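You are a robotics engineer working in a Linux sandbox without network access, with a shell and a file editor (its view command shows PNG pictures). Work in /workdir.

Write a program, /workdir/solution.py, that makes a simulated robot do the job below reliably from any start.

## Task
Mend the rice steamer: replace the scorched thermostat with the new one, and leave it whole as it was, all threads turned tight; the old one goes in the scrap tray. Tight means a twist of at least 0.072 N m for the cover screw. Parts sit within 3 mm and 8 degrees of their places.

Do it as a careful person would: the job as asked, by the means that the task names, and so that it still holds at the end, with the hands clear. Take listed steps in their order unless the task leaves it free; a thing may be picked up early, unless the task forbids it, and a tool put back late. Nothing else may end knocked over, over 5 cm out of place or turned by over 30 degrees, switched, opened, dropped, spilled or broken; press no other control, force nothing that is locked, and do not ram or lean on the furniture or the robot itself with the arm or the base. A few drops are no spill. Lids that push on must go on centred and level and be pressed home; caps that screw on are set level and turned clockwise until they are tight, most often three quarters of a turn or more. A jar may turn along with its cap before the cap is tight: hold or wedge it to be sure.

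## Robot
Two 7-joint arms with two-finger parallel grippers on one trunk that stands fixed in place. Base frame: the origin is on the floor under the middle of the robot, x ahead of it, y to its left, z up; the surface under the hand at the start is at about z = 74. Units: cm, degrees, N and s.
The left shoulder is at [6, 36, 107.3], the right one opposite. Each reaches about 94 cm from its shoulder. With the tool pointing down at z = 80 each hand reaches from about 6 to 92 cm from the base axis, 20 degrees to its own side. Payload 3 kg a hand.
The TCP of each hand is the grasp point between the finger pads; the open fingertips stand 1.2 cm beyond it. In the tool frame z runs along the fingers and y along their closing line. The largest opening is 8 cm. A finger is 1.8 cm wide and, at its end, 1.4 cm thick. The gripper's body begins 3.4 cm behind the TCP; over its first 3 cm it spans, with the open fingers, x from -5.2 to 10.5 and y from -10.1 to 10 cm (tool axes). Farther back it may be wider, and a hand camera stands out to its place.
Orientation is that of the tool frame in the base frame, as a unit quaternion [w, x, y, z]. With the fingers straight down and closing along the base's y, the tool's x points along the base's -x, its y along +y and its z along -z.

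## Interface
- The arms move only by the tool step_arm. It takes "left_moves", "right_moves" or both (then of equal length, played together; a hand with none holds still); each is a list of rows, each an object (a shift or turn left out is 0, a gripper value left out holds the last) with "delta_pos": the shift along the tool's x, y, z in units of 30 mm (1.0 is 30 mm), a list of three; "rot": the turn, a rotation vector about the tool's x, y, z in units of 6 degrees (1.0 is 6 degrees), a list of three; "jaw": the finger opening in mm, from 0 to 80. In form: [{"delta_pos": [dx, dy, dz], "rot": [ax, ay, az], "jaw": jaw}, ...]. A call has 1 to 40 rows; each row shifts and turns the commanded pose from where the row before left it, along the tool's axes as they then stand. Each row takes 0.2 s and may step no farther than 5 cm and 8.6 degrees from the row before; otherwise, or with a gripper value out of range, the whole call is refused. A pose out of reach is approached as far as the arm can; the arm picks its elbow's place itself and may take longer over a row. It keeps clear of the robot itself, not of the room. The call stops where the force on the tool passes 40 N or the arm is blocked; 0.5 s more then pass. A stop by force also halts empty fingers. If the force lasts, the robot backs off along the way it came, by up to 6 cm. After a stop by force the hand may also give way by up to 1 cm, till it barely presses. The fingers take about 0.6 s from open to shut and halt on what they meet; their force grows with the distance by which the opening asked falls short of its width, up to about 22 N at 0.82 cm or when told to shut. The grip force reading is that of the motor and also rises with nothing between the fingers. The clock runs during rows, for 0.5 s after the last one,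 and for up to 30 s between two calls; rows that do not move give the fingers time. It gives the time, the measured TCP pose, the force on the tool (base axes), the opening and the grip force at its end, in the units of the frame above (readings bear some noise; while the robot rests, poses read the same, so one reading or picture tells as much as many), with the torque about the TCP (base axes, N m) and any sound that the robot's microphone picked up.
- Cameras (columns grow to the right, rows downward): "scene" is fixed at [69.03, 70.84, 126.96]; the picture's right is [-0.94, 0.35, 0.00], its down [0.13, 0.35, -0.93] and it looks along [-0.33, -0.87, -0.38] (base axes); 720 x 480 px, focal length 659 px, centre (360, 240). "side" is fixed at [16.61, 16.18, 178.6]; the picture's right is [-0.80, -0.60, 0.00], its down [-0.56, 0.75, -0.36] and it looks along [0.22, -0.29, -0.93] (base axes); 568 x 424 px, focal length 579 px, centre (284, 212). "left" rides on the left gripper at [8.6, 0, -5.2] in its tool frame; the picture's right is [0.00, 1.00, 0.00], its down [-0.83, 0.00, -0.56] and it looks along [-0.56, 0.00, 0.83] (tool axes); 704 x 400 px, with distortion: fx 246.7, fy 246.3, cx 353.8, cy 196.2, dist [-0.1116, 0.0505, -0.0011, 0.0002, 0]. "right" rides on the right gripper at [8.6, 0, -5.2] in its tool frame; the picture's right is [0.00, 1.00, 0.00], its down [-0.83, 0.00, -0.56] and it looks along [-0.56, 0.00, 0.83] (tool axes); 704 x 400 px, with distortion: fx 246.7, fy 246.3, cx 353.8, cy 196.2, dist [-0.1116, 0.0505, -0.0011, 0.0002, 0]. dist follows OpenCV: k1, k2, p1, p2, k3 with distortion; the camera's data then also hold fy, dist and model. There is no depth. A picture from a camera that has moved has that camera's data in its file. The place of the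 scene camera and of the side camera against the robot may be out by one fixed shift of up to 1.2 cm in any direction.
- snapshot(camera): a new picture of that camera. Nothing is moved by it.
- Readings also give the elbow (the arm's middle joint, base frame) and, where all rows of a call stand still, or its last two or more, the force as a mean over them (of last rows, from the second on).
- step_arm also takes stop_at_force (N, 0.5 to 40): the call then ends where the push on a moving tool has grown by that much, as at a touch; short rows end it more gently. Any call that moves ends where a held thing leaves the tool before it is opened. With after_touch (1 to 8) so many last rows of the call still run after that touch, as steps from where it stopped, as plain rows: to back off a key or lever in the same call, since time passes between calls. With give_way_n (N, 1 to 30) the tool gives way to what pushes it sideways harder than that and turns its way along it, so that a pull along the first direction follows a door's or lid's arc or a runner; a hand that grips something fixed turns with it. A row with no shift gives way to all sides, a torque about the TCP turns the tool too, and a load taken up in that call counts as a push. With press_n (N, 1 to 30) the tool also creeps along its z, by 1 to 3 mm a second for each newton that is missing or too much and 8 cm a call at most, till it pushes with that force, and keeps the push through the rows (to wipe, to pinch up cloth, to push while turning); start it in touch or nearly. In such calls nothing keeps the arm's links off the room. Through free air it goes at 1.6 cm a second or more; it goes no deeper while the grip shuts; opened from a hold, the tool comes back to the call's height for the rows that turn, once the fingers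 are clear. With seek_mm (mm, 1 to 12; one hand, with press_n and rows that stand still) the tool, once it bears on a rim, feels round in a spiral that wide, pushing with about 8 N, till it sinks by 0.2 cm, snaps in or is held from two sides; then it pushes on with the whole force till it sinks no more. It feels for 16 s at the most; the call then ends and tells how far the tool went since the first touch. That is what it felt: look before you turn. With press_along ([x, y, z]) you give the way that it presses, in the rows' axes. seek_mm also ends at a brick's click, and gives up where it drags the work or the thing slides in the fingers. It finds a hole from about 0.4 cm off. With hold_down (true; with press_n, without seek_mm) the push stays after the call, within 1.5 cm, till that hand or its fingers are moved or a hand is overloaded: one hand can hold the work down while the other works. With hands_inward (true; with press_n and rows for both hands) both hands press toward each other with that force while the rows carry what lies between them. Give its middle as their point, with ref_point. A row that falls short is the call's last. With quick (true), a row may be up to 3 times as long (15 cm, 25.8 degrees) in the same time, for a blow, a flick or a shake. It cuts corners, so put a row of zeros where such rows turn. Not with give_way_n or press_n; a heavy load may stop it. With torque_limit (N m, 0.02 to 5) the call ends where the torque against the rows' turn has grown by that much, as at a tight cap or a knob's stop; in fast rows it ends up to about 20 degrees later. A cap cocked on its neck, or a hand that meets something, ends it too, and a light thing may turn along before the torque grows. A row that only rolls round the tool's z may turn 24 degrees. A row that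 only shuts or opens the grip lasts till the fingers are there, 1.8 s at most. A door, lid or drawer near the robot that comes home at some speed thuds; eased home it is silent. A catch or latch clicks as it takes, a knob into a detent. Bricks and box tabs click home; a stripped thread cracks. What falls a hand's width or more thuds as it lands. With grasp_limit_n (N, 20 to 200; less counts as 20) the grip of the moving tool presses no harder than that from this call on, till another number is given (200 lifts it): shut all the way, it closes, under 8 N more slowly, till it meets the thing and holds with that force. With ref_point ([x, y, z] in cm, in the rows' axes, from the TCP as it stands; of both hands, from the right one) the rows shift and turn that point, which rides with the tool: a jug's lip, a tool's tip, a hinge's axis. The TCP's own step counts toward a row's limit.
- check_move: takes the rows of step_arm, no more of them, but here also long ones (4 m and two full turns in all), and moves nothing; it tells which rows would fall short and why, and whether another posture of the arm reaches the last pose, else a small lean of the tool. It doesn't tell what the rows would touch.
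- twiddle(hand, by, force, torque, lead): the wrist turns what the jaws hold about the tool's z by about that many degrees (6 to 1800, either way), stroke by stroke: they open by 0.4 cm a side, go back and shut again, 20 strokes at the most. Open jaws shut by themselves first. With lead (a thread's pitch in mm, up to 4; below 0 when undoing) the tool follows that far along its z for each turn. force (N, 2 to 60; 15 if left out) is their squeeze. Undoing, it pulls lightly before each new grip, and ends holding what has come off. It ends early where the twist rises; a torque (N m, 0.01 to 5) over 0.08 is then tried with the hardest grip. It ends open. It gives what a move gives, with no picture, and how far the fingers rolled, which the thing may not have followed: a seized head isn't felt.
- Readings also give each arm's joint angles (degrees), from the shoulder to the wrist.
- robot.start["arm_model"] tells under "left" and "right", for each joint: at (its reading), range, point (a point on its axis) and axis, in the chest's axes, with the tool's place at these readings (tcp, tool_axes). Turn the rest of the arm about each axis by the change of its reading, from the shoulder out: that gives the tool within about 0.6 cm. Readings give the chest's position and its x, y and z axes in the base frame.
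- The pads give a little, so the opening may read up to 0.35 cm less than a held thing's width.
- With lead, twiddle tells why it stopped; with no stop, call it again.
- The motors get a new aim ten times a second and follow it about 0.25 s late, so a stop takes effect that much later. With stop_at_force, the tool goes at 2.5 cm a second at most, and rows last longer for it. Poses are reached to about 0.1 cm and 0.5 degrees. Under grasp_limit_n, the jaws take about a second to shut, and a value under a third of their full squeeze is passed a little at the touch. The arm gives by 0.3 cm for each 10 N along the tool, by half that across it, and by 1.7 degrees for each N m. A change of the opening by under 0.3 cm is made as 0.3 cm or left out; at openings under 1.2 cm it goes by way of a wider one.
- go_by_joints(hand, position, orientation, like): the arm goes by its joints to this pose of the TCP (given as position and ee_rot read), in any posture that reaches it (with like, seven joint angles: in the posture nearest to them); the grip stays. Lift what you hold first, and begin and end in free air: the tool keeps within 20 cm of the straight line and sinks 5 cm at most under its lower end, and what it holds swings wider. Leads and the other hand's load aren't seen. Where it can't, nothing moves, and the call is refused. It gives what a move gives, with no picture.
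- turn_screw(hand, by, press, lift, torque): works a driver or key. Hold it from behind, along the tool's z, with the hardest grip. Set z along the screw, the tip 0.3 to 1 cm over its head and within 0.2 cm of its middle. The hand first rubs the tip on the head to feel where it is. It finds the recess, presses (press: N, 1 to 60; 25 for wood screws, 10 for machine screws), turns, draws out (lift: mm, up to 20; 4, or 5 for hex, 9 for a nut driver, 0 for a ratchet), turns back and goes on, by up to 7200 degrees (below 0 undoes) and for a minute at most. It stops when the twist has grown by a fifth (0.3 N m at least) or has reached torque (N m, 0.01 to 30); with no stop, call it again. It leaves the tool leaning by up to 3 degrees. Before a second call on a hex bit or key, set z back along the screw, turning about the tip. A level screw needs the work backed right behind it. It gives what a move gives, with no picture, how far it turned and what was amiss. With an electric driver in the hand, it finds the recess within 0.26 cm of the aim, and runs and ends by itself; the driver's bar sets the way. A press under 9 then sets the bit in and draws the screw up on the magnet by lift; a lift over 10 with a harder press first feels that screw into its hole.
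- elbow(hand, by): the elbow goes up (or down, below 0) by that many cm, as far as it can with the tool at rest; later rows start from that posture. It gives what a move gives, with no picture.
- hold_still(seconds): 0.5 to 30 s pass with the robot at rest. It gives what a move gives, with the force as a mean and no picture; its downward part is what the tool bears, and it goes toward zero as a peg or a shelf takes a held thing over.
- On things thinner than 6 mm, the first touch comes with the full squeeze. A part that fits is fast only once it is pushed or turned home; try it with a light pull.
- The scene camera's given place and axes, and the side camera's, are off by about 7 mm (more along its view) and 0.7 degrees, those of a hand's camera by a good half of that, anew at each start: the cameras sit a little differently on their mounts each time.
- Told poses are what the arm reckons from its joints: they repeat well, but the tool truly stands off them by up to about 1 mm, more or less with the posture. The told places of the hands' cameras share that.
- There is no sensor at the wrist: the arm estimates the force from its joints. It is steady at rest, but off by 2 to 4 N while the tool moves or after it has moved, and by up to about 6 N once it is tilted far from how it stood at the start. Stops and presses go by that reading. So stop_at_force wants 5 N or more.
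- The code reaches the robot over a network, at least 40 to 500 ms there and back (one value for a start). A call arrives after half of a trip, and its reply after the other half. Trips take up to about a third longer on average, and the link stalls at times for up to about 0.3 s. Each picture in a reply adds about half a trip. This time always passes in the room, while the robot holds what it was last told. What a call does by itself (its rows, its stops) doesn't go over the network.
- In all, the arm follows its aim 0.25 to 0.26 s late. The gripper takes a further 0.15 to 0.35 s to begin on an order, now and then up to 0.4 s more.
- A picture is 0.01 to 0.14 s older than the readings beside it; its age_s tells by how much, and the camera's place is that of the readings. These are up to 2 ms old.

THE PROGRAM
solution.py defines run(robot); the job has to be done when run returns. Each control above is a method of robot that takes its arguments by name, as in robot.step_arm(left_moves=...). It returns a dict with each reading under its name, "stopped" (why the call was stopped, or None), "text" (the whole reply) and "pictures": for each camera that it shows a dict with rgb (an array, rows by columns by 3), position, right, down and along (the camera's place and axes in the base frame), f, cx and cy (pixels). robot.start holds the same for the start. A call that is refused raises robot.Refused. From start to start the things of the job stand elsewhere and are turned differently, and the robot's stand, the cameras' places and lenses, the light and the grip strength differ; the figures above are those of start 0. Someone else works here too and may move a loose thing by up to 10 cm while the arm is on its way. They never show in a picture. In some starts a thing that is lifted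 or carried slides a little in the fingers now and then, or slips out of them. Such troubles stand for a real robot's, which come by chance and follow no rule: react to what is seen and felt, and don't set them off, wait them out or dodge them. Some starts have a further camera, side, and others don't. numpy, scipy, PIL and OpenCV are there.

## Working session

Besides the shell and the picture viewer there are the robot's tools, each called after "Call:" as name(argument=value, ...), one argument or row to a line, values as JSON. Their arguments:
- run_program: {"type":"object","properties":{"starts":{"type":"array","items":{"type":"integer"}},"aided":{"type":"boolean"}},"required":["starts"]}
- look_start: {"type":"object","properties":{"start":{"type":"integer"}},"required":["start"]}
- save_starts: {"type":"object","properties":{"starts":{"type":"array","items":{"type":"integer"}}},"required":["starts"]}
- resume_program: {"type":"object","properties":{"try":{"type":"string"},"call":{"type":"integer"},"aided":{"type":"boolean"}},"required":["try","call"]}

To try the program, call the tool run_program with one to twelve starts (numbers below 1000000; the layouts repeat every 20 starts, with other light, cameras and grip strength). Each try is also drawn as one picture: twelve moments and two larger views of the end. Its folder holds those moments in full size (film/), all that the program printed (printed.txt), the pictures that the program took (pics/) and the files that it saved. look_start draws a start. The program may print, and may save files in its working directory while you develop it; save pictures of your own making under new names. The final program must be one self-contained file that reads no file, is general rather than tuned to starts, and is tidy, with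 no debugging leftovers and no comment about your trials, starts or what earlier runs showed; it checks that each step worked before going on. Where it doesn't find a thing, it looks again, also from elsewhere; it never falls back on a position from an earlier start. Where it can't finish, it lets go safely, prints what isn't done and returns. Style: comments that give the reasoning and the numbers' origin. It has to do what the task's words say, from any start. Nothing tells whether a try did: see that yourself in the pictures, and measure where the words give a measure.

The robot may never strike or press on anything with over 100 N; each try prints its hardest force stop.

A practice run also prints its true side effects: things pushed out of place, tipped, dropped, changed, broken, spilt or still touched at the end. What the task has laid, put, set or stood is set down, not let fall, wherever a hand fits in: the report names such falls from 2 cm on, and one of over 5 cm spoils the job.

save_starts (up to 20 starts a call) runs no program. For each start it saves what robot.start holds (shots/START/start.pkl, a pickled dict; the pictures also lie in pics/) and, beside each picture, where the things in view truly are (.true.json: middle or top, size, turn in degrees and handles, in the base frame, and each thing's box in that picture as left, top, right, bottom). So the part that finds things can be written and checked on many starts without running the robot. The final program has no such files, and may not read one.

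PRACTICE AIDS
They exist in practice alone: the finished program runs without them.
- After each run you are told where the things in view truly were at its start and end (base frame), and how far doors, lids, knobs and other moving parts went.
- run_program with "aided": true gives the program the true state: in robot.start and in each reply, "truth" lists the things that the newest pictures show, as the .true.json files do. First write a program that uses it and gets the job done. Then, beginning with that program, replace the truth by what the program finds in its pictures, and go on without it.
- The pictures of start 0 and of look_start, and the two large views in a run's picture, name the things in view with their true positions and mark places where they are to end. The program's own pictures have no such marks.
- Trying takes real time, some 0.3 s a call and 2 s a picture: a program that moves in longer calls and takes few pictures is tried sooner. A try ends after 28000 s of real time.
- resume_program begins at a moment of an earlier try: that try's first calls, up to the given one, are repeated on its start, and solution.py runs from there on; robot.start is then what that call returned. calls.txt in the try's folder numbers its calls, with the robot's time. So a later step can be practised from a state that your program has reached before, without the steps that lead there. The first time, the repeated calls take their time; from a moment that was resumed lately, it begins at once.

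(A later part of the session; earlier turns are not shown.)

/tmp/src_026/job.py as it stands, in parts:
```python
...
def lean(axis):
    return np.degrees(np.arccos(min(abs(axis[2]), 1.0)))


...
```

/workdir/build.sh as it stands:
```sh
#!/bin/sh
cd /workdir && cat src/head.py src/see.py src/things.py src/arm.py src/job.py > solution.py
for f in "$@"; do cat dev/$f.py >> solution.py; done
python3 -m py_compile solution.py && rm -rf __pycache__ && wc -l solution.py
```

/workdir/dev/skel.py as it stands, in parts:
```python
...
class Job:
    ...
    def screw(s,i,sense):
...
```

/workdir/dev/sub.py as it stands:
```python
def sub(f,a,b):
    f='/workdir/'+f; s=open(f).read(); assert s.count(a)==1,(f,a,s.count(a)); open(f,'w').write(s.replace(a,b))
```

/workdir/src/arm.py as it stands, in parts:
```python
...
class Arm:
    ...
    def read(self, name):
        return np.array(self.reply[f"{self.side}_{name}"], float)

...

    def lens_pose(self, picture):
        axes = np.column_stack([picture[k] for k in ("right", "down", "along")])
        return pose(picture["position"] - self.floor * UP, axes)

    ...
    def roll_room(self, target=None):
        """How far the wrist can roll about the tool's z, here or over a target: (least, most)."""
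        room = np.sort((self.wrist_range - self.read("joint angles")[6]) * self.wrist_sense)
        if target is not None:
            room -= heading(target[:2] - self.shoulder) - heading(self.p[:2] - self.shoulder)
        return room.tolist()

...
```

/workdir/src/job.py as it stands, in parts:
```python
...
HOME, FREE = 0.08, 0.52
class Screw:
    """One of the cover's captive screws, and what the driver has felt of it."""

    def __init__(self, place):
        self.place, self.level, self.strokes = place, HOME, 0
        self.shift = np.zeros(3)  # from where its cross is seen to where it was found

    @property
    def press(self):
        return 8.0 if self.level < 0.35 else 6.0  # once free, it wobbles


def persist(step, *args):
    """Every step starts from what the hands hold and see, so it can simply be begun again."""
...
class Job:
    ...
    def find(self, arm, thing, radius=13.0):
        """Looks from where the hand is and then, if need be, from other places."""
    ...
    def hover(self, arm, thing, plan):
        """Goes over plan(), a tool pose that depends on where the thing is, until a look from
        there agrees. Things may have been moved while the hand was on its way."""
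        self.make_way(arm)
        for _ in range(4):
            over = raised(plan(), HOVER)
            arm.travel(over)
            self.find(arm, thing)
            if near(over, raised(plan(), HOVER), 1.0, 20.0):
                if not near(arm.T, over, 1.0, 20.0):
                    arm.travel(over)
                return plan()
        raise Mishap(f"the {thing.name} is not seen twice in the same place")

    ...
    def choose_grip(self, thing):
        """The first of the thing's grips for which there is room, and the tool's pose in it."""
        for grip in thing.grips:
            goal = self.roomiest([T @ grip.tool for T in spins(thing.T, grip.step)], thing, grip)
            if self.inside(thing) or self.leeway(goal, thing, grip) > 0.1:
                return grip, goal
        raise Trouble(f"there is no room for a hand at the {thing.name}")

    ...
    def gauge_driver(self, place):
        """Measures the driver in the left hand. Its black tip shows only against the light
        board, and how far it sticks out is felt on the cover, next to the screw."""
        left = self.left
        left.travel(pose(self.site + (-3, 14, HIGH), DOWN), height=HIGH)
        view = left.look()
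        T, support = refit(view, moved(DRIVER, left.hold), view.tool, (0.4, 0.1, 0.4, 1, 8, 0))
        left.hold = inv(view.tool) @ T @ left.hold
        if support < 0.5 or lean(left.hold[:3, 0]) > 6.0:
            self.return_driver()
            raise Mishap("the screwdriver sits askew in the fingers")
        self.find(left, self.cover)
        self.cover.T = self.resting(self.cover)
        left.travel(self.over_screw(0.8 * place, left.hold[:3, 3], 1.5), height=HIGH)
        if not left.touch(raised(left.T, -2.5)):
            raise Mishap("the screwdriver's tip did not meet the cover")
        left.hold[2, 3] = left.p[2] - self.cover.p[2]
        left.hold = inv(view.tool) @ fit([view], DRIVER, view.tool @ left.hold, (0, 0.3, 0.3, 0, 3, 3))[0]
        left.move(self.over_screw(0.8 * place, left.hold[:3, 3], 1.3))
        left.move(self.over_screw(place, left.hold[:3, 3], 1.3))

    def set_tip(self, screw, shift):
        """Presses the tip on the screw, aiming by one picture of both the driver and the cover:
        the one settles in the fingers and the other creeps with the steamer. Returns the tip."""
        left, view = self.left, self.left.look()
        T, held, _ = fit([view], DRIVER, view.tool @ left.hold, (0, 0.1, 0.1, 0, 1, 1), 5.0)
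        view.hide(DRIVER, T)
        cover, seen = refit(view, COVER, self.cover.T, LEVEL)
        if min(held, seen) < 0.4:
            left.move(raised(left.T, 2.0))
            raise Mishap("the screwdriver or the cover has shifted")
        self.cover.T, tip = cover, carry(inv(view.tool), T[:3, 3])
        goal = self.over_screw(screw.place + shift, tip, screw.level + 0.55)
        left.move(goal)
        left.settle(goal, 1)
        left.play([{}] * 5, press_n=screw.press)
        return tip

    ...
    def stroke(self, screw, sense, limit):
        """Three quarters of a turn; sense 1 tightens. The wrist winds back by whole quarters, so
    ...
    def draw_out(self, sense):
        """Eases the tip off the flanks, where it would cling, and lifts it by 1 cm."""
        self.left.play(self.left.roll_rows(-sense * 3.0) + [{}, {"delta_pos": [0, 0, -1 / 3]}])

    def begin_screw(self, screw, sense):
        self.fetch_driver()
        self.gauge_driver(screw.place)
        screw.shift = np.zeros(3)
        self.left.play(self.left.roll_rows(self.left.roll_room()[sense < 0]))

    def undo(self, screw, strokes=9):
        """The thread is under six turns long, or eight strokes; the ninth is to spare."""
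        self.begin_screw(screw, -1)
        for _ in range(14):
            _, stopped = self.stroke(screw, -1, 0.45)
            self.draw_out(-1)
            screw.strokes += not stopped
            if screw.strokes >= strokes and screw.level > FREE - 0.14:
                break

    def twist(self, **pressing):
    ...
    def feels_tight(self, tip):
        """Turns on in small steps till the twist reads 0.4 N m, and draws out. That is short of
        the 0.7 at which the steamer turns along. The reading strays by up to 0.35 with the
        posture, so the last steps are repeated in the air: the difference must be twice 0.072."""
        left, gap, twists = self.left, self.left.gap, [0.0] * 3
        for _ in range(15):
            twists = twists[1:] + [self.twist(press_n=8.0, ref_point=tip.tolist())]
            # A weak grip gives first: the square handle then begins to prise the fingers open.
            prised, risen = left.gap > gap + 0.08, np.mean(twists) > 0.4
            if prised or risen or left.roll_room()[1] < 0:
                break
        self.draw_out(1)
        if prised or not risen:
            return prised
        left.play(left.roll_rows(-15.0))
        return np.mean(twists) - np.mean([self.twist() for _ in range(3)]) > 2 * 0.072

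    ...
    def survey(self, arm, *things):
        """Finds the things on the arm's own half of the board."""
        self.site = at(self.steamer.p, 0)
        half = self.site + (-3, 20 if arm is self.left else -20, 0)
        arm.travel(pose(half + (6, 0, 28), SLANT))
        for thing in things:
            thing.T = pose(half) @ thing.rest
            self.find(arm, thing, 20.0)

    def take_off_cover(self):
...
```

```bash
cd /workdir && grep -H "Trying again" runs/0{22,26,29,31,33,38}_*/printed.txt | sed 's/runs\///; s/\/printed.txt:Trying again//' | sort | uniq -c | grep -v -E "038_start15[23579]"
```

```text
      1 026_start10: the screwdriver or the cover has shifted.
      1 026_start11: the new thermostat does not go into its seat.
      1 026_start12: the old thermostat does not come free.
      2 026_start1: the old thermostat does not come free.
      3 026_start4: the old thermostat does not come free.
      3 026_start5: the right hand was stopped on its way.
      1 026_start6: the cover slipped out of the fingers.
      1 026_start7: the cover does not come free.
      1 026_start7: the old thermostat does not come free.
      1 026_start7: the screwdriver or the cover has shifted.
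      1 026_start7: the screwdriver sits askew in the fingers.
      3 029_start100: the views of the cover do not agree.
      1 029_start104: the cover does not come free.
      3 029_start110: the views of the cover do not agree.
      1 029_start111: the fingers did not close on the old thermostat.
      1 029_start111: the right hand was stopped on its way.
      1 029_start118: the fingers did not close on the old thermostat.
      2 029_start118: the views of the cover do not agree.
      1 031_start122: the cover slipped out of the fingers.
      1 031_start128: the right hand was stopped on its way.
      1 031_start131: the lever slipped out of the fingers.
      1 031_start131: the screwdriver slipped out of the fingers.
      1 033_start133: the lever slipped out of the fingers.
      1 033_start135: the old thermostat slipped out of the fingers.
      1 033_start138: the lever slipped out of the fingers.
      1 033_start146: the lever slipped out of the fingers.
      1 033_start146: the new thermostat slipped out of the fingers.
      1 033_start146: the old thermostat slipped out of the fingers.
      2 033_start146: the right hand was stopped on its way.
      3 033_start148: the right hand was stopped on its way.
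      1 038_start146: the left hand was stopped on its way.
      2 038_start146: the screwdriver or the cover has shifted.
      1 038_start146: the screwdriver slipped out of the fingers.
```

```bash
cd /workdir && awk '/slipped out/{f=1} f' runs/038_start146/log.txt | cut -c1-250 | sed -e 's/E\[[^]]*\]//; s/J\[[^]]*\]//' | head -32; ls runs/038_start146/*.pkl | tail -7
```

```text
  477 PRINT Trying again: the screwdriver slipped out of the fingers.
  478     l make_way/park/travel n10 [57.75 20.93 26.34] y176.8 F [ 1.1  0.6 -0.7] Tz -0.38 gap 0.0  J7 -166.6    STOP in row 2 the held thing left the tool; the commanded pose is now the measured  EXTRA heard: thud
  478 PRINT Trying again: the left hand was stopped on its way.
  480     l make_way/park/travel n9 [55.   44.   28.02] y176.7 F [ 1.1  0.8 -0.6] Tz -0.13 gap 0.0  J7 -193.0     
  482     r fetch_driver/pick/jaws n2 [ 55.04 -31.02  27.96] y89.8 F [-0.5 -0.5  0. ] Tz -0.1 gap 2.62  J7 -85.8     
  482    LOOK v056_r_undo_spot drift 0.149
  482   MISS screwdriver [57.69 21.14  0.75] y-5.7 l7.0 moved 0.00 [0.0, 0.0, 0.0, 0.0, 0.0, 0.0, 0.0, 0.08, 0.13, 0.29, 0.13, 0.27, 0.08] 0.8s driver [43.8, 24.3, 76.1] y158.0 t154
  488     r pick/find/travel n22 [61.78 10.47 27.99] y-0.2 F [-0.9 -0.4  0.4] Tz -0.11 gap 2.62  J7 42.6     
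  488    LOOK v057_r_undo_spot drift 0.138
  488   MISS screwdriver [57.69 21.14  0.75] y-5.7 l7.0 moved 0.00 [0.07, 0.03, 0.07, 0.06, 0.07, 0.07, 0.07, 0.21, 0.24, 0.23, 0.09, 0.26, 0.29] 1.0s driver [43.8, 24.3, 76.1] y158.0 t154
  490     r pick/find/travel n5 [61.76 10.52 27.97] y-0.2 F [-1.  -0.4  0. ] Tz -0.12 gap 2.62  J7 42.6     
  490    LOOK v058_r_undo_spot drift 0.083
  490   MISS screwdriver [57.69 21.14  0.75] y-5.7 l7.0 moved 0.00 [0.07, 0.02, 0.07, 0.06, 0.02, 0.06, 0.07, 0.22, 0.25, 0.09, 0.21, 0.27, 0.25] 1.0s driver [43.8, 24.3, 76.1] y158.0 t154
  493     r pick/find/travel n9 [61.75 10.55 27.88] y-0.2 F [-0.5 -0.3  0.4] Tz -0.02 gap 2.62  J7 42.6     
  493    LOOK v059_r_undo_spot drift 0.062
  493   MISS screwdriver [57.69 21.14  0.75] y-5.7 l7.0 moved 0.00 [0.06, 0.02, 0.05, 0.05, 0.02, 0.06, 0.06, 0.24, 0.23, 0.24, 0.21, 0.26, 0.08] 0.9s driver [43.8, 24.3, 76.1] y158.0 t154
  495     r pick/find/travel n7 [61.76 10.55 27.88] y-0.2 F [-0.5 -0.3  0.3] Tz -0.04 gap 2.62  J7 42.7     
  495    LOOK v060_r_undo_spot drift 0.070
  495   MISS screwdriver [57.69 21.14  0.75] y-5.7 l7.0 moved 0.00 [0.06, 0.03, 0.06, 0.05, 0.12, 0.04, 0.06, 0.22, 0.24, 0.24, 0.09, 0.19, 0.26] 0.9s driver [43.8, 24.3, 76.1] y158.0 t154
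  495 PRINT Stopped: the screwdriver cannot be found. Not done: undo the first screw; undo the second screw; lay the screwdriver down; take off the cover; take out the lever; take out the spring; put the old thermostat in the tray; seat the new therm
  500     r clear_hands/park/travel n14 [ 55.1  -30.99  28.  ] y0.1 F [-0.1  0.8 -1.1] Tz -0.16 gap 2.62  J7 5.2     
  500 END elbow 0.02
runs/038_start146/v054_l_undo_set_tip.pkl
runs/038_start146/v055_l_undo_set_tip.pkl
runs/038_start146/v056_r_undo_spot.pkl
runs/038_start146/v057_r_undo_spot.pkl
runs/038_start146/v058_r_undo_spot.pkl
runs/038_start146/v059_r_undo_spot.pkl
runs/038_start146/v060_r_undo_spot.pkl
```

```bash
cd /workdir && for f in 026_start6 031_start122 031_start131 033_start133 033_start135 033_start138 033_start146; do echo == $f; grep -B3 "slipped out" runs/$f/log.txt | grep -E "^ *[0-9]+ +[lr] " | sed -e 's/E\[[^]]*\]//; s/J\[[^]]*\]//; s/F \[[^]]*\]//; s/J7 [-0-9.]*//' | cut -c1-175 ; done
```

```text
== 026_start6
  488     l lift/grasp/jaws n2 [57.97 13.57 16.3 ] y-0.0  Tz 0.21 gap 3.95     
  490     l take_off_cover/pick/lift n5 [57.93 13.59 17.09] y-0.0  Tz 0.04 gap 3.95   bottom [57.8, 13.6, 91.5] y-90.0 t0  
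  491     l pick/lift/move n5 [57.9  13.54 19.31] y-0.0  Tz 0.06 gap 2.95    STOP in row 5 the held thing left the tool; the comma 
== 031_start122
  852     l lift/grasp/close n1 [50.15 37.14  2.69] y0.5  Tz 0.07 gap 3.93       
  854     l put_back_cover/pick/lift n5 [50.15 37.17  3.49] y0.5  Tz -0.08 gap 3.93     bottom [50.1, 37.2, 77.9] y-90.0 t0  
  856     l pick/lift/move n5 [50.14 37.07  5.72] y0.5  Tz -0.19 gap 0.0      STOP in row 4 the held thing left the tool; the commanded pose is now the measured  
== 031_start131
  117     r fetch_driver/pick/lift n5 [36.78 -7.85  2.22] y88.9  Tz 0.01 gap 0.5       
  119     r pick/lift/move n5 [36.76 -7.8   4.39] y88.9  Tz 0.05 gap 0.5       
  120     r fetch_driver/hand_over/travel n13 [36.73 -7.78 14.04] y88.8  Tz 0.01 gap 0.0      STOP in row 3 the held thing left the tool; the commanded pose is now the measure
  572     r set_aside/set_down/travel n13 [ 55.67 -28.39  21.85] y-0.1  Tz 0.2 gap 0.5     lever [55.9, -28.4, 96.2] y-90.0 t0  
  574     r set_down/travel/move n7 [ 55.61 -28.34   3.98] y0.3  Tz -0.03 gap 0.5     lever [55.8, -28.3, 78.3] y-90.0 t0  
  576     r set_aside/set_down/touch n22 [ 55.58 -28.31   2.38] y0.3  Tz 0.04 gap 0.0      STOP in row 9 the held thing left the tool; the commanded pose is now the measured  
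== 033_start133
  510     r lift/grasp/close n1 [54.53  8.62 14.53] y0.1  Tz 0.26 gap 0.52      
  512     r take_out_lever/pick/lift n5 [54.61  8.61 15.37] y-0.0  Tz -0.04 gap 0.52     lever [54.7, 8.6, 89.7] y-90.0 t0 
  513     r pick/lift/move n5 [54.52  8.61 17.5 ] y-0.0  Tz 0.15 gap 0.0      STOP in row 5 the held thing left the tool; the commanded pose is now the measured 
== 033_start135
  598     r lift/grasp/close n1 [53.02  3.5  12.44] y-0.2  Tz -0.05 gap 3.6       
  600     r scrap_old/pick/lift n5 [53.06  3.55 13.25] y-0.2  Tz -0.09 gap 3.6     scorch [53.0, 3.6, 88.0] y-90.0 t0  
  601     r pick/lift/move n5 [52.94  3.51 15.45] y-0.2  Tz -0.11 gap 0.0      STOP in row 4 the held thing left the tool; the commanded pose is now the measured  
== 033_start138
  489     r take_out_lever/pick/lift n5 [54.41  8.55 15.29] y0.1  Tz -0.18 gap 0.51     lever [54.6, 8.5, 89.6] y-90.0 t0  
  490     r pick/lift/move n5 [54.35  8.54 17.54] y0.1  Tz -0.23 gap 0.51     lever [54.6, 8.5, 91.9] y-90.0 t0  
  493     r set_aside/set_down/travel n13 [ 60.34 -21.79  22.06] y-0.3  Tz -0.08 gap 0.0      STOP in row 1 the held thing left the tool; the commanded pose is now the measure
== 033_start146
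  579     r take_out_lever/pick/lift n5 [54.26 13.44 15.32] y0.3  Tz -0.2 gap 0.51     lever [54.7, 13.4, 89.6] y-90.0 t0 
  581     r pick/lift/move n5 [54.17 13.43 17.6 ] y0.3  Tz -0.25 gap 0.51     lever [54.6, 13.4, 91.9] y-90.0 t0 
  584     r set_aside/set_down/travel n13 [ 59.02 -10.88  21.97] y0.3  Tz 0.11 gap 0.0      STOP in row 9 the held thing left the tool; the commanded pose is now the measured 
  670     r scrap_old/pick/lift n5 [57.73 13.39 13.21] y0.5  Tz -0.2 gap 3.69     scorch [57.9, 13.4, 88.0] y-90.0 t0 
  672     r pick/lift/move n5 [57.71 13.37 15.39] y0.5  Tz -0.12 gap 3.69     scorch [57.9, 13.4, 90.2] y-90.0 t0 
  674     r scrap_old/hover/travel n11 [56.16  9.44 21.99] y0.5  Tz -0.09 gap 0.0      STOP in row 4 the held thing left the tool; the commanded pose is now the measured 
  738     r pick/lift/move n5 [69.44 -6.45  5.47] y0.5  Tz -0.27 gap 3.63     new th [69.5, -6.5, 80.2] y-108.0 t0 
  742     r put_in/hover/travel n13 [57.82 13.48 21.97] y0.1  Tz -0.19 gap 3.63     new th [57.9, 13.5, 96.7] y-108.0 t1 
  743     r hover/travel/move n4 [57.84 13.4  17.88] y-0.2  Tz -0.06 gap 2.24      STOP in row 4 the held thing left the tool; the commanded pose is now the measured 
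```

```bash
cd /workdir && python3 - <<'E'
exec(open('/workdir/dev/sub.py').read())
sub('src/job.py','''        """The thread is under six turns long, or eight strokes; the ninth is to spare."""
        self.begin_screw(screw, -1)
        for _ in range(14):
            _, stopped = self.stroke(screw, -1, 0.45)
            self.draw_out(-1)
            screw.strokes += not stopped
            if screw.strokes >= strokes and screw.level > FREE - 0.14:
                break
''','''        """The thread is under six turns long, or eight strokes; the ninth is to spare. A screw
        that binds at the thread's very start is not forced, but run in a little and out again."""
        self.begin_screw(screw, -1)
        for _ in range(15):
            _, stopped = self.stroke(screw, -1, 0.45)
            self.draw_out(-1)
            risen = screw.level > FREE - 0.14
            if not stopped:
                screw.strokes += 1
            elif risen:
                self.stroke(screw, 1, 0.35)
                self.draw_out(1)
                screw.strokes = min(screw.strokes - 1, strokes - 2)
            if risen and screw.strokes >= strokes:
                break
''')
sub('src/job.py','''        if support < 0.5 or lean(left.hold[:3, 0]) > 6.0:
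''','''        if support < 0.5 or lean(left.hold[:3, 0]) > 6.0 or left.prised:
''')
sub('src/job.py','''        if min(held, seen) < 0.4:
''','''        if min(held, seen) < 0.4 or left.prised:
''')
sub('src/arm.py','''    def lens_pose(self, picture):''','''    @property
    def prised(self):
        """The load has twisted between the pads and holds them apart."""
        return self.gap > self.held_by.width + 0.25

    def lens_pose(self, picture):''')
sub('src/job.py','''            self.find(arm, thing)
        self.hover(arm, thing, lambda: self.choose_grip(thing)[1])''','''            self.find(arm, thing, 20.0)
        self.hover(arm, thing, lambda: self.choose_grip(thing)[1])''')
sub('src/job.py','''            prised, risen = left.gap > gap + 0.08, np.mean(twists) > 0.4
            if prised or risen or left.roll_room()[1] < 0:
                break
        self.draw_out(1)
        if prised or not risen:
            return prised
''','''            yielded, risen = left.gap > gap + 0.08, np.mean(twists) > 0.4
            if yielded or risen or left.roll_room()[1] < 0:
                break
        self.draw_out(1)
        if yielded or not risen:
            return yielded
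''')
E
grep -h -E "stroke n2|twist n" runs/03[138]_*/log.txt | grep -o "gap [0-9.]*" | sort | uniq -c | awk '{printf "%s:%s ",$3,$1}'
```

```text
2.01:1 3.07:38 3.08:292 3.09:90 3.1:797 3.11:136 3.12:190 3.13:1 3.14:12 3.15:2 3.19:1 3.34:1 3.38:1 3.42:1 3.5:2 3.53:1 3.55:2 3.57:1 3.59:1 
```

```bash
cd /workdir && ./build.sh hooks
```

```text
1302 solution.py
```

Call:
run_program(
  starts=[146,152,153,155,157,159,160,161,162,163,164,165],
  aided=true,
)

```text
start 146: the program ran to its end; ended at 1388 s after 729 calls; force stops 0; side effects: none; picture: runs/040_start146/film.png
truly, at the start (base frame, cm): new thermostat middle [69.5, -6.5, 77.1], turned -108.0 degrees; rice steamer bottom cover middle [57.8, 13.5, 90.7], turned -90.0 degrees; cover screw middle [57.8, 21.1, 89.9], turned -90.0 degrees; cover screw middle [57.8, 5.9, 89.9], turned -90.0 degrees; scrap top [47.8, -12.0, 75.6], turned -90.0 degrees; upturned rice steamer middle [56.7, 13.5, 82.9], turned -90.0 degrees; scrap tray middle [47.8, -12.0, 76.6], turned -90.0 degrees; rice steamer job board middle [54.8, 13.5, 75.1], turned -90.0 degrees; stubby screwdriver middle [41.8, 5.0, 76.8], turned -90.0 degrees
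truly, at the end (base frame, cm): new thermostat middle [58.0, 13.5, 87.1], turned -110.0 degrees; rice steamer bottom cover middle [58.0, 13.4, 90.7], turned -91.0 degrees; cover screw middle [58.0, 21.0, 89.9], turned -130.0 degrees; cover screw middle [57.9, 5.8, 89.9], turned -153.0 degrees; scorched thermostat middle [48.0, -11.9, 77.5], turned -90.0 degrees; scrap top [47.8, -12.0, 75.6], turned -90.0 degrees; scrap tray middle [47.8, -12.0, 76.6], turned -90.0 degrees; upturned rice steamer middle [56.9, 13.4, 82.9], turned -91.0 degrees; rice steamer job board middle [54.8, 13.5, 75.1], turned -90.0 degrees; rice steamer leaflet middle [89.0, -15.5, 87.3], turned -99.0 degrees
Trying again: the new thermostat first had to be moved into the open.
The steamer is mended.

start 152: the program ran to its end; ended at 1269 s after 693 calls; force stops 0; side effects: none; picture: runs/040_start152/film.png
truly, at the start (base frame, cm): new thermostat middle [66.1, -15.6, 77.1], turned -145.0 degrees; rice steamer bottom cover middle [57.8, 3.5, 90.7], turned -90.0 degrees; cover screw middle [57.8, 11.1, 89.9], turned -90.0 degrees; cover screw middle [57.8, -4.1, 89.9], turned -90.0 degrees; scrap top [47.8, -22.0, 75.6], turned -90.0 degrees; upturned rice steamer middle [56.7, 3.5, 82.9], turned -90.0 degrees; scrap tray middle [47.8, -22.0, 76.6], turned -90.0 degrees; rice steamer job board middle [54.8, 3.5, 75.1], turned -90.0 degrees
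truly, at the end (base frame, cm): new thermostat middle [57.9, 3.3, 87.1], turned -130.0 degrees; rice steamer bottom cover middle [58.0, 3.3, 90.7], turned -91.0 degrees; cover screw middle [58.0, 10.9, 89.9], turned -129.0 degrees; cover screw middle [57.9, -4.3, 89.9], turned -118.0 degrees; scorched thermostat middle [48.1, -22.0, 77.5], turned -90.0 degrees; scrap top [47.8, -22.0, 75.6], turned -90.0 degrees; scrap tray middle [47.8, -22.0, 76.6], turned -90.0 degrees; rice steamer leaflet middle [85.3, -24.2, 87.3], turned -95.0 degrees; stubby screwdriver middle [41.4, -4.7, 76.8], turned -90.0 degrees; upturned rice steamer middle [56.9, 3.3, 82.9], turned -90.0 degrees; rice steamer job board middle [54.8, 3.5, 75.1], turned -90.0 degrees
The steamer is mended.

start 153: the program ran to its end; ended at 740 s after 417 calls; force stops 0; side effects: none; picture: runs/040_start153/film.png
truly, at the start (base frame, cm): new thermostat middle [62.9, -12.9, 77.1], turned 127.0 degrees; rice steamer bottom cover middle [57.8, 8.5, 90.7], turned -90.0 degrees; cover screw middle [57.8, 16.1, 89.9], turned -90.0 degrees; cover screw middle [57.8, 0.9, 89.9], turned -90.0 degrees; scrap top [47.8, -17.0, 75.6], turned -90.0 degrees; upturned rice steamer middle [56.7, 8.5, 82.9], turned -90.0 degrees; scrap tray middle [47.8, -17.0, 76.6], turned -90.0 degrees; rice steamer job board middle [54.8, 8.5, 75.1], turned -90.0 degrees; rice steamer leaflet middle [87.0, -20.1, 87.3], turned -83.0 degrees; stubby screwdriver middle [41.8, 0.0, 76.8], turned -90.0 degrees
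truly, at the end (base frame, cm): new thermostat middle [65.5, -3.9, 77.1], turned 126.0 degrees; thermostat spring middle [46.9, 34.4, 75.8], turned -91.0 degrees; switch lever middle [60.7, -23.6, 75.8], turned -90.0 degrees; rice steamer bottom cover middle [60.4, 31.9, 77.1], turned -90.0 degrees; cover screw middle [60.4, 39.6, 76.3], turned 143.0 degrees; cover screw middle [60.3, 24.4, 76.3], turned 139.0 degrees; scorched thermostat middle [48.0, -17.0, 77.5], turned -90.0 degrees; scrap top [47.8, -17.0, 75.6], turned -90.0 degrees; scrap tray middle [47.8, -17.0, 76.6], turned -90.0 degrees; rice steamer leaflet middle [87.0, -20.1, 87.3], turned -83.0 degrees; upturned rice steamer middle [56.9, 8.5, 82.9], turned -89.0 degrees; stubby screwdriver middle [41.8, 0.0, 76.8], turned -90.0 degrees
Trying again: the right hand was stopped on its way.
Trying again: the right hand was stopped on its way.
Trying again: the right hand was stopped on its way.
Trying again: the right hand was stopped on its way.
Trying again: the right hand was stopped on its way.
Stopped: the right hand was stopped on its way. Not done: seat the new thermostat; put back the spring; put back the lever; put back the cover; tighten the first screw; tighten the second screw; put back the screwdriver.

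start 155: the program ran to its end; ended at 1302 s after 714 calls; force stops 0; side effects: none; picture: runs/040_start155/film.png
truly, at the start (base frame, cm): new thermostat middle [58.7, -15.7, 77.1], turned -111.0 degrees; rice steamer bottom cover middle [52.8, 3.5, 90.7], turned -90.0 degrees; cover screw middle [52.8, 11.1, 89.9], turned -90.0 degrees; cover screw middle [52.8, -4.1, 89.9], turned -90.0 degrees; scrap top [42.8, -22.0, 75.6], turned -90.0 degrees; upturned rice steamer middle [51.7, 3.5, 82.9], turned -90.0 degrees; scrap tray middle [42.8, -22.0, 76.6], turned -90.0 degrees; rice steamer job board middle [49.8, 3.5, 75.1], turned -90.0 degrees; rice steamer leaflet middle [84.9, -25.2, 87.3], turned -102.0 degrees; stubby screwdriver middle [36.8, -5.0, 76.8], turned -90.0 degrees
truly, at the end (base frame, cm): new thermostat middle [53.0, 3.5, 87.1], turned 159.0 degrees; rice steamer bottom cover middle [53.0, 3.5, 90.7], turned -90.0 degrees; cover screw middle [53.1, 11.1, 89.9], turned -128.0 degrees; cover screw middle [53.0, -4.1, 89.9], turned -131.0 degrees; scorched thermostat middle [43.0, -21.9, 77.5], turned -89.0 degrees; scrap top [42.8, -22.0, 75.6], turned -90.0 degrees; scrap tray middle [42.8, -22.0, 76.6], turned -90.0 degrees; rice steamer leaflet middle [84.9, -25.2, 87.3], turned -102.0 degrees; upturned rice steamer middle [52.0, 3.5, 82.9], turned -90.0 degrees; stubby screwdriver middle [37.1, -4.7, 76.8], turned -90.0 degrees
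The steamer is mended.

start 157: the program ran to its end; ended at 1414 s after 727 calls; force stops 0; side effects: none; picture: runs/040_start157/film.png
truly, at the start (base frame, cm): new thermostat middle [56.2, -12.8, 77.1], turned -80.0 degrees; rice steamer bottom cover middle [52.8, 8.5, 90.7], turned -90.0 degrees; cover screw middle [52.8, 16.1, 89.9], turned -90.0 degrees; cover screw middle [52.8, 0.9, 89.9], turned -90.0 degrees; scrap top [42.8, -17.0, 75.6], turned -90.0 degrees; rice steamer leaflet middle [79.4, -20.7, 87.3], turned -94.0 degrees; scrap tray middle [42.8, -17.0, 76.6], turned -90.0 degrees; upturned rice steamer middle [51.7, 8.5, 82.9], turned -90.0 degrees; stubby screwdriver middle [36.8, 0.0, 76.8], turned -90.0 degrees; rice steamer job board middle [49.8, 8.5, 75.1], turned -90.0 degrees
truly, at the end (base frame, cm): rice steamer bottom cover middle [53.0, 8.3, 90.7], turned -90.0 degrees; cover screw middle [53.1, 15.9, 89.9], turned -90.0 degrees; cover screw middle [53.0, 0.7, 89.9], turned -120.0 degrees; scorched thermostat middle [43.1, -17.0, 77.5], turned -91.0 degrees; scrap top [42.8, -17.0, 75.6], turned -90.0 degrees; scrap tray middle [42.8, -17.0, 76.6], turned -90.0 degrees; rice steamer leaflet middle [79.4, -20.7, 87.3], turned -94.0 degrees; upturned rice steamer middle [52.0, 8.3, 82.9], turned -90.0 degrees
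The steamer is mended.

start 159: the program ran to its end; ended at 1423 s after 715 calls; force stops 1, the hardest at 40 N; side effects: none; picture: runs/040_start159/film.png
truly, at the start (base frame, cm): new thermostat middle [55.7, -6.3, 77.1], turned -14.0 degrees; rice steamer bottom cover middle [47.8, 13.5, 90.7], turned -90.0 degrees; cover screw middle [47.8, 21.1, 89.9], turned -90.0 degrees; cover screw middle [47.8, 5.9, 89.9], turned -90.0 degrees; scrap top [37.8, -12.0, 75.6], turned -90.0 degrees; rice steamer leaflet middle [80.4, -8.7, 87.3], turned -90.0 degrees; upturned rice steamer middle [46.7, 13.5, 82.9], turned -90.0 degrees; rice steamer job board middle [44.8, 13.5, 75.1], turned -90.0 degrees
truly, at the end (base frame, cm): new thermostat middle [48.0, 13.4, 87.1], turned 0.0 degrees; rice steamer bottom cover middle [48.0, 13.4, 90.7], turned -90.0 degrees; cover screw middle [48.0, 21.0, 89.9], turned -98.0 degrees; cover screw middle [48.0, 5.8, 89.9], turned -128.0 degrees; scorched thermostat middle [38.1, -11.8, 77.5], turned -90.0 degrees; scrap top [37.8, -12.0, 75.6], turned -90.0 degrees; scrap tray middle [37.8, -12.0, 76.6], turned -90.0 degrees; upturned rice steamer middle [47.0, 13.4, 82.9], turned -90.0 degrees; rice steamer leaflet middle [80.4, -8.7, 87.3], turned -90.0 degrees; rice steamer job board middle [44.9, 13.5, 75.1], turned -90.0 degrees
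The steamer is mended.

start 160: the program ran to its end; ended at 1466 s after 683 calls; force stops 0; side effects: none; picture: runs/040_start160/film.png
truly, at the start (base frame, cm): new thermostat middle [55.3, -11.5, 77.1], turned 156.0 degrees; rice steamer bottom cover middle [47.8, 8.5, 90.7], turned -90.0 degrees; cover screw middle [47.8, 16.1, 89.9], turned -90.0 degrees; cover screw middle [47.8, 0.9, 89.9], turned -90.0 degrees; scrap top [37.8, -17.0, 75.6], turned -90.0 degrees; rice steamer leaflet middle [75.1, -21.4, 87.3], turned -86.0 degrees; upturned rice steamer middle [46.7, 8.5, 82.9], turned -90.0 degrees; rice steamer job board middle [44.8, 8.5, 75.1], turned -90.0 degrees
truly, at the end (base frame, cm): new thermostat middle [48.0, 8.3, 87.1], turned 170.0 degrees; rice steamer bottom cover middle [48.1, 8.4, 90.7], turned -90.0 degrees; cover screw middle [48.0, 15.9, 89.9], turned -110.0 degrees; cover screw middle [48.0, 0.7, 89.9], turned -133.0 degrees; scorched thermostat middle [38.1, -17.0, 77.5], turned -90.0 degrees; scrap top [37.8, -17.0, 75.6], turned -90.0 degrees; rice steamer leaflet middle [75.1, -21.4, 87.3], turned -86.0 degrees; scrap tray middle [37.8, -17.0, 76.6], turned -90.0 degrees; upturned rice steamer middle [47.0, 8.3, 82.9], turned -90.0 degrees
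The steamer is mended.

start 161: the program ran to its end; ended at 1186 s after 684 calls; force stops 0; side effects: none; picture: runs/040_start161/film.png
truly, at the start (base frame, cm): new thermostat middle [61.1, -8.1, 77.1], turned 111.0 degrees; rice steamer bottom cover middle [57.8, 8.5, 90.7], turned -90.0 degrees; cover screw middle [57.8, 16.1, 89.9], turned -90.0 degrees; scrap top [47.8, -17.0, 75.6], turned -90.0 degrees; upturned rice steamer middle [56.7, 8.5, 82.9], turned -90.0 degrees; scrap tray middle [47.8, -17.0, 76.6], turned -90.0 degrees; rice steamer job board middle [54.8, 8.5, 75.1], turned -90.0 degrees
truly, at the end (base frame, cm): rice steamer bottom cover middle [57.8, 8.4, 90.7], turned -90.0 degrees; cover screw middle [57.8, 16.0, 89.9], turned 85.0 degrees; cover screw middle [57.8, 0.8, 89.9], turned -106.0 degrees; scorched thermostat middle [48.0, -16.9, 77.5], turned -90.0 degrees; scrap top [47.8, -17.0, 75.6], turned -90.0 degrees; scrap tray middle [47.8, -17.0, 76.6], turned -90.0 degrees; rice steamer leaflet middle [88.4, -17.3, 87.3], turned -95.0 degrees; upturned rice steamer middle [56.8, 8.4, 82.9], turned -90.0 degrees; stubby screwdriver middle [41.7, 0.4, 76.8], turned -90.0 degrees
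The steamer is mended.

start 162: the program ran to its end; ended at 752 s after 419 calls; force stops 0; side effects: none; picture: runs/040_start162/film.png
truly, at the start (base frame, cm): new thermostat middle [57.2, -5.2, 77.1], turned 92.0 degrees; rice steamer bottom cover middle [47.8, 13.5, 90.7], turned -90.0 degrees; cover screw middle [47.8, 21.1, 89.9], turned -90.0 degrees; cover screw middle [47.8, 5.9, 89.9], turned -90.0 degrees; scrap top [37.8, -12.0, 75.6], turned -90.0 degrees; scrap tray middle [37.8, -12.0, 76.6], turned -90.0 degrees; upturned rice steamer middle [46.7, 13.5, 82.9], turned -90.0 degrees; rice steamer leaflet middle [79.6, -13.9, 87.3], turned -99.0 degrees; stubby screwdriver middle [31.8, 5.0, 76.8], turned -90.0 degrees; rice steamer job board middle [44.8, 13.5, 75.1], turned -90.0 degrees
truly, at the end (base frame, cm): new thermostat middle [56.2, 3.3, 77.1], turned 95.0 degrees; thermostat spring middle [36.9, 39.3, 75.8], turned -90.0 degrees; switch lever middle [50.9, -18.6, 75.8], turned -90.0 degrees; rice steamer bottom cover middle [50.3, 37.0, 77.1], turned -90.0 degrees; cover screw middle [50.2, 44.6, 76.3], turned 153.0 degrees; cover screw middle [50.2, 29.4, 76.3], turned 136.0 degrees; scorched thermostat middle [38.0, -12.1, 77.5], turned -90.0 degrees; scrap top [37.8, -12.0, 75.6], turned -90.0 degrees; rice steamer leaflet middle [79.6, -13.9, 87.3], turned -99.0 degrees; scrap tray middle [37.8, -12.0, 76.6], turned -90.0 degrees; upturned rice steamer middle [46.8, 13.4, 82.9], turned -90.0 degrees; rice steamer job board middle [44.8, 13.5, 75.1], turned -90.0 degrees
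Stopped: there is no room for a hand at the new thermostat. Not done: seat the new thermostat; put back the spring; put back the lever; put back the cover; tighten the first screw; tighten the second screw; put back the screwdriver.

start 163: the program ran to its end; ended at 1718 s after 868 calls; force stops 0; side effects: none; picture: runs/040_start163/film.png
truly, at the start (base frame, cm): new thermostat middle [66.2, -14.9, 77.1], turned 36.0 degrees; rice steamer bottom cover middle [57.8, 3.5, 90.7], turned -90.0 degrees; cover screw middle [57.8, 11.1, 89.9], turned -90.0 degrees; cover screw middle [57.8, -4.1, 89.9], turned -90.0 degrees; scrap top [47.8, -22.0, 75.6], turned -90.0 degrees; scrap tray middle [47.8, -22.0, 76.6], turned -90.0 degrees; upturned rice steamer middle [56.7, 3.5, 82.9], turned -90.0 degrees; rice steamer leaflet middle [85.5, -24.0, 87.3], turned -94.0 degrees; stubby screwdriver middle [41.8, -5.0, 76.8], turned -90.0 degrees; rice steamer job board middle [54.8, 3.5, 75.1], turned -90.0 degrees
truly, at the end (base frame, cm): new thermostat middle [58.1, 3.3, 87.1], turned 51.0 degrees; rice steamer bottom cover middle [58.1, 3.3, 90.7], turned -90.0 degrees; cover screw middle [58.1, 10.9, 89.9], turned -115.0 degrees; cover screw middle [58.0, -4.3, 89.9], turned -112.0 degrees; scorched thermostat middle [48.1, -22.1, 77.5], turned -90.0 degrees; scrap top [47.8, -22.0, 75.6], turned -90.0 degrees; scrap tray middle [47.8, -22.0, 76.6], turned -90.0 degrees; rice steamer leaflet middle [85.5, -24.0, 87.3], turned -94.0 degrees; stubby screwdriver middle [42.0, -4.8, 76.8], turned -89.0 degrees; upturned rice steamer middle [57.0, 3.3, 82.9], turned -90.0 degrees; rice steamer job board middle [54.9, 3.4, 75.1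], turned -90.0 degrees
Trying again: the tip has slid off the screw.
The steamer is mended.

start 164: the program ran to its end; ended at 1453 s after 734 calls; force stops 1, the hardest at 40 N; side effects: none; picture: runs/040_start164/film.png
truly, at the start (base frame, cm): new thermostat middle [69.1, -6.9, 77.1], turned 45.0 degrees; rice steamer bottom cover middle [57.8, 13.5, 90.7], turned -90.0 degrees; cover screw middle [57.8, 21.1, 89.9], turned -90.0 degrees; cover screw middle [57.8, 5.9, 89.9], turned -90.0 degrees; scrap top [47.8, -12.0, 75.6], turned -90.0 degrees; upturned rice steamer middle [56.7, 13.5, 82.9], turned -90.0 degrees; scrap tray middle [47.8, -12.0, 76.6], turned -90.0 degrees; rice steamer leaflet middle [84.0, -11.9, 87.3], turned -92.0 degrees
truly, at the end (base frame, cm): new thermostat middle [57.9, 13.6, 87.1], turned 44.0 degrees; rice steamer bottom cover middle [58.0, 13.5, 90.7], turned -90.0 degrees; cover screw middle [57.9, 21.1, 89.9], turned -118.0 degrees; cover screw middle [57.9, 5.9, 89.9], turned -114.0 degrees; scorched thermostat middle [48.1, -11.9, 77.5], turned -89.0 degrees; scrap top [47.8, -12.0, 75.6], turned -90.0 degrees; scrap tray middle [47.8, -12.0, 76.6], turned -90.0 degrees; upturned rice steamer middle [56.9, 13.5, 82.9], turned -90.0 degrees; rice steamer leaflet middle [84.0, -11.9, 87.3], turned -92.0 degrees; rice steamer job board middle [54.8, 13.5, 75.1], turned -90.0 degrees
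The steamer is mended.

start 165: the program ran to its end; ended at 664 s after 387 calls; force stops 0; side effects: none; picture: runs/040_start165/film.png
truly, at the start (base frame, cm): new thermostat middle [59.2, -11.9, 77.1], turned -19.0 degrees; rice steamer bottom cover middle [52.8, 8.5, 90.7], turned -90.0 degrees; cover screw middle [52.8, 16.1, 89.9], turned -90.0 degrees; cover screw middle [52.8, 0.9, 89.9], turned -90.0 degrees; scrap top [42.8, -17.0, 75.6], turned -90.0 degrees; upturned rice steamer middle [51.7, 8.5, 82.9], turned -90.0 degrees; rice steamer job board middle [49.8, 8.5, 75.1], turned -90.0 degrees; scrap tray middle [42.8, -17.0, 76.6], turned -90.0 degrees
truly, at the end (base frame, cm): new thermostat middle [62.4, -4.3, 77.1], turned -17.0 degrees; thermostat spring middle [41.9, 34.5, 75.8], turned -90.0 degrees; switch lever middle [60.0, -23.4, 75.8], turned -90.0 degrees; rice steamer bottom cover middle [55.3, 32.1, 77.1], turned -90.0 degrees; scorched thermostat middle [43.1, -16.8, 77.5], turned -90.0 degrees; scrap top [42.8, -17.0, 75.6], turned -90.0 degrees; scrap tray middle [42.8, -17.0, 76.6], turned -90.0 degrees; rice steamer leaflet middle [85.7, -18.5, 87.3], turned -82.0 degrees; upturned rice steamer middle [51.9, 8.4, 82.9], turned -90.0 degrees
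Stopped: there is no room for a hand at the new thermostat. Not done: seat the new thermostat; put back the spring; put back the lever; put back the cover; tighten the first screw; tighten the second screw; put back the screwdriver.
```

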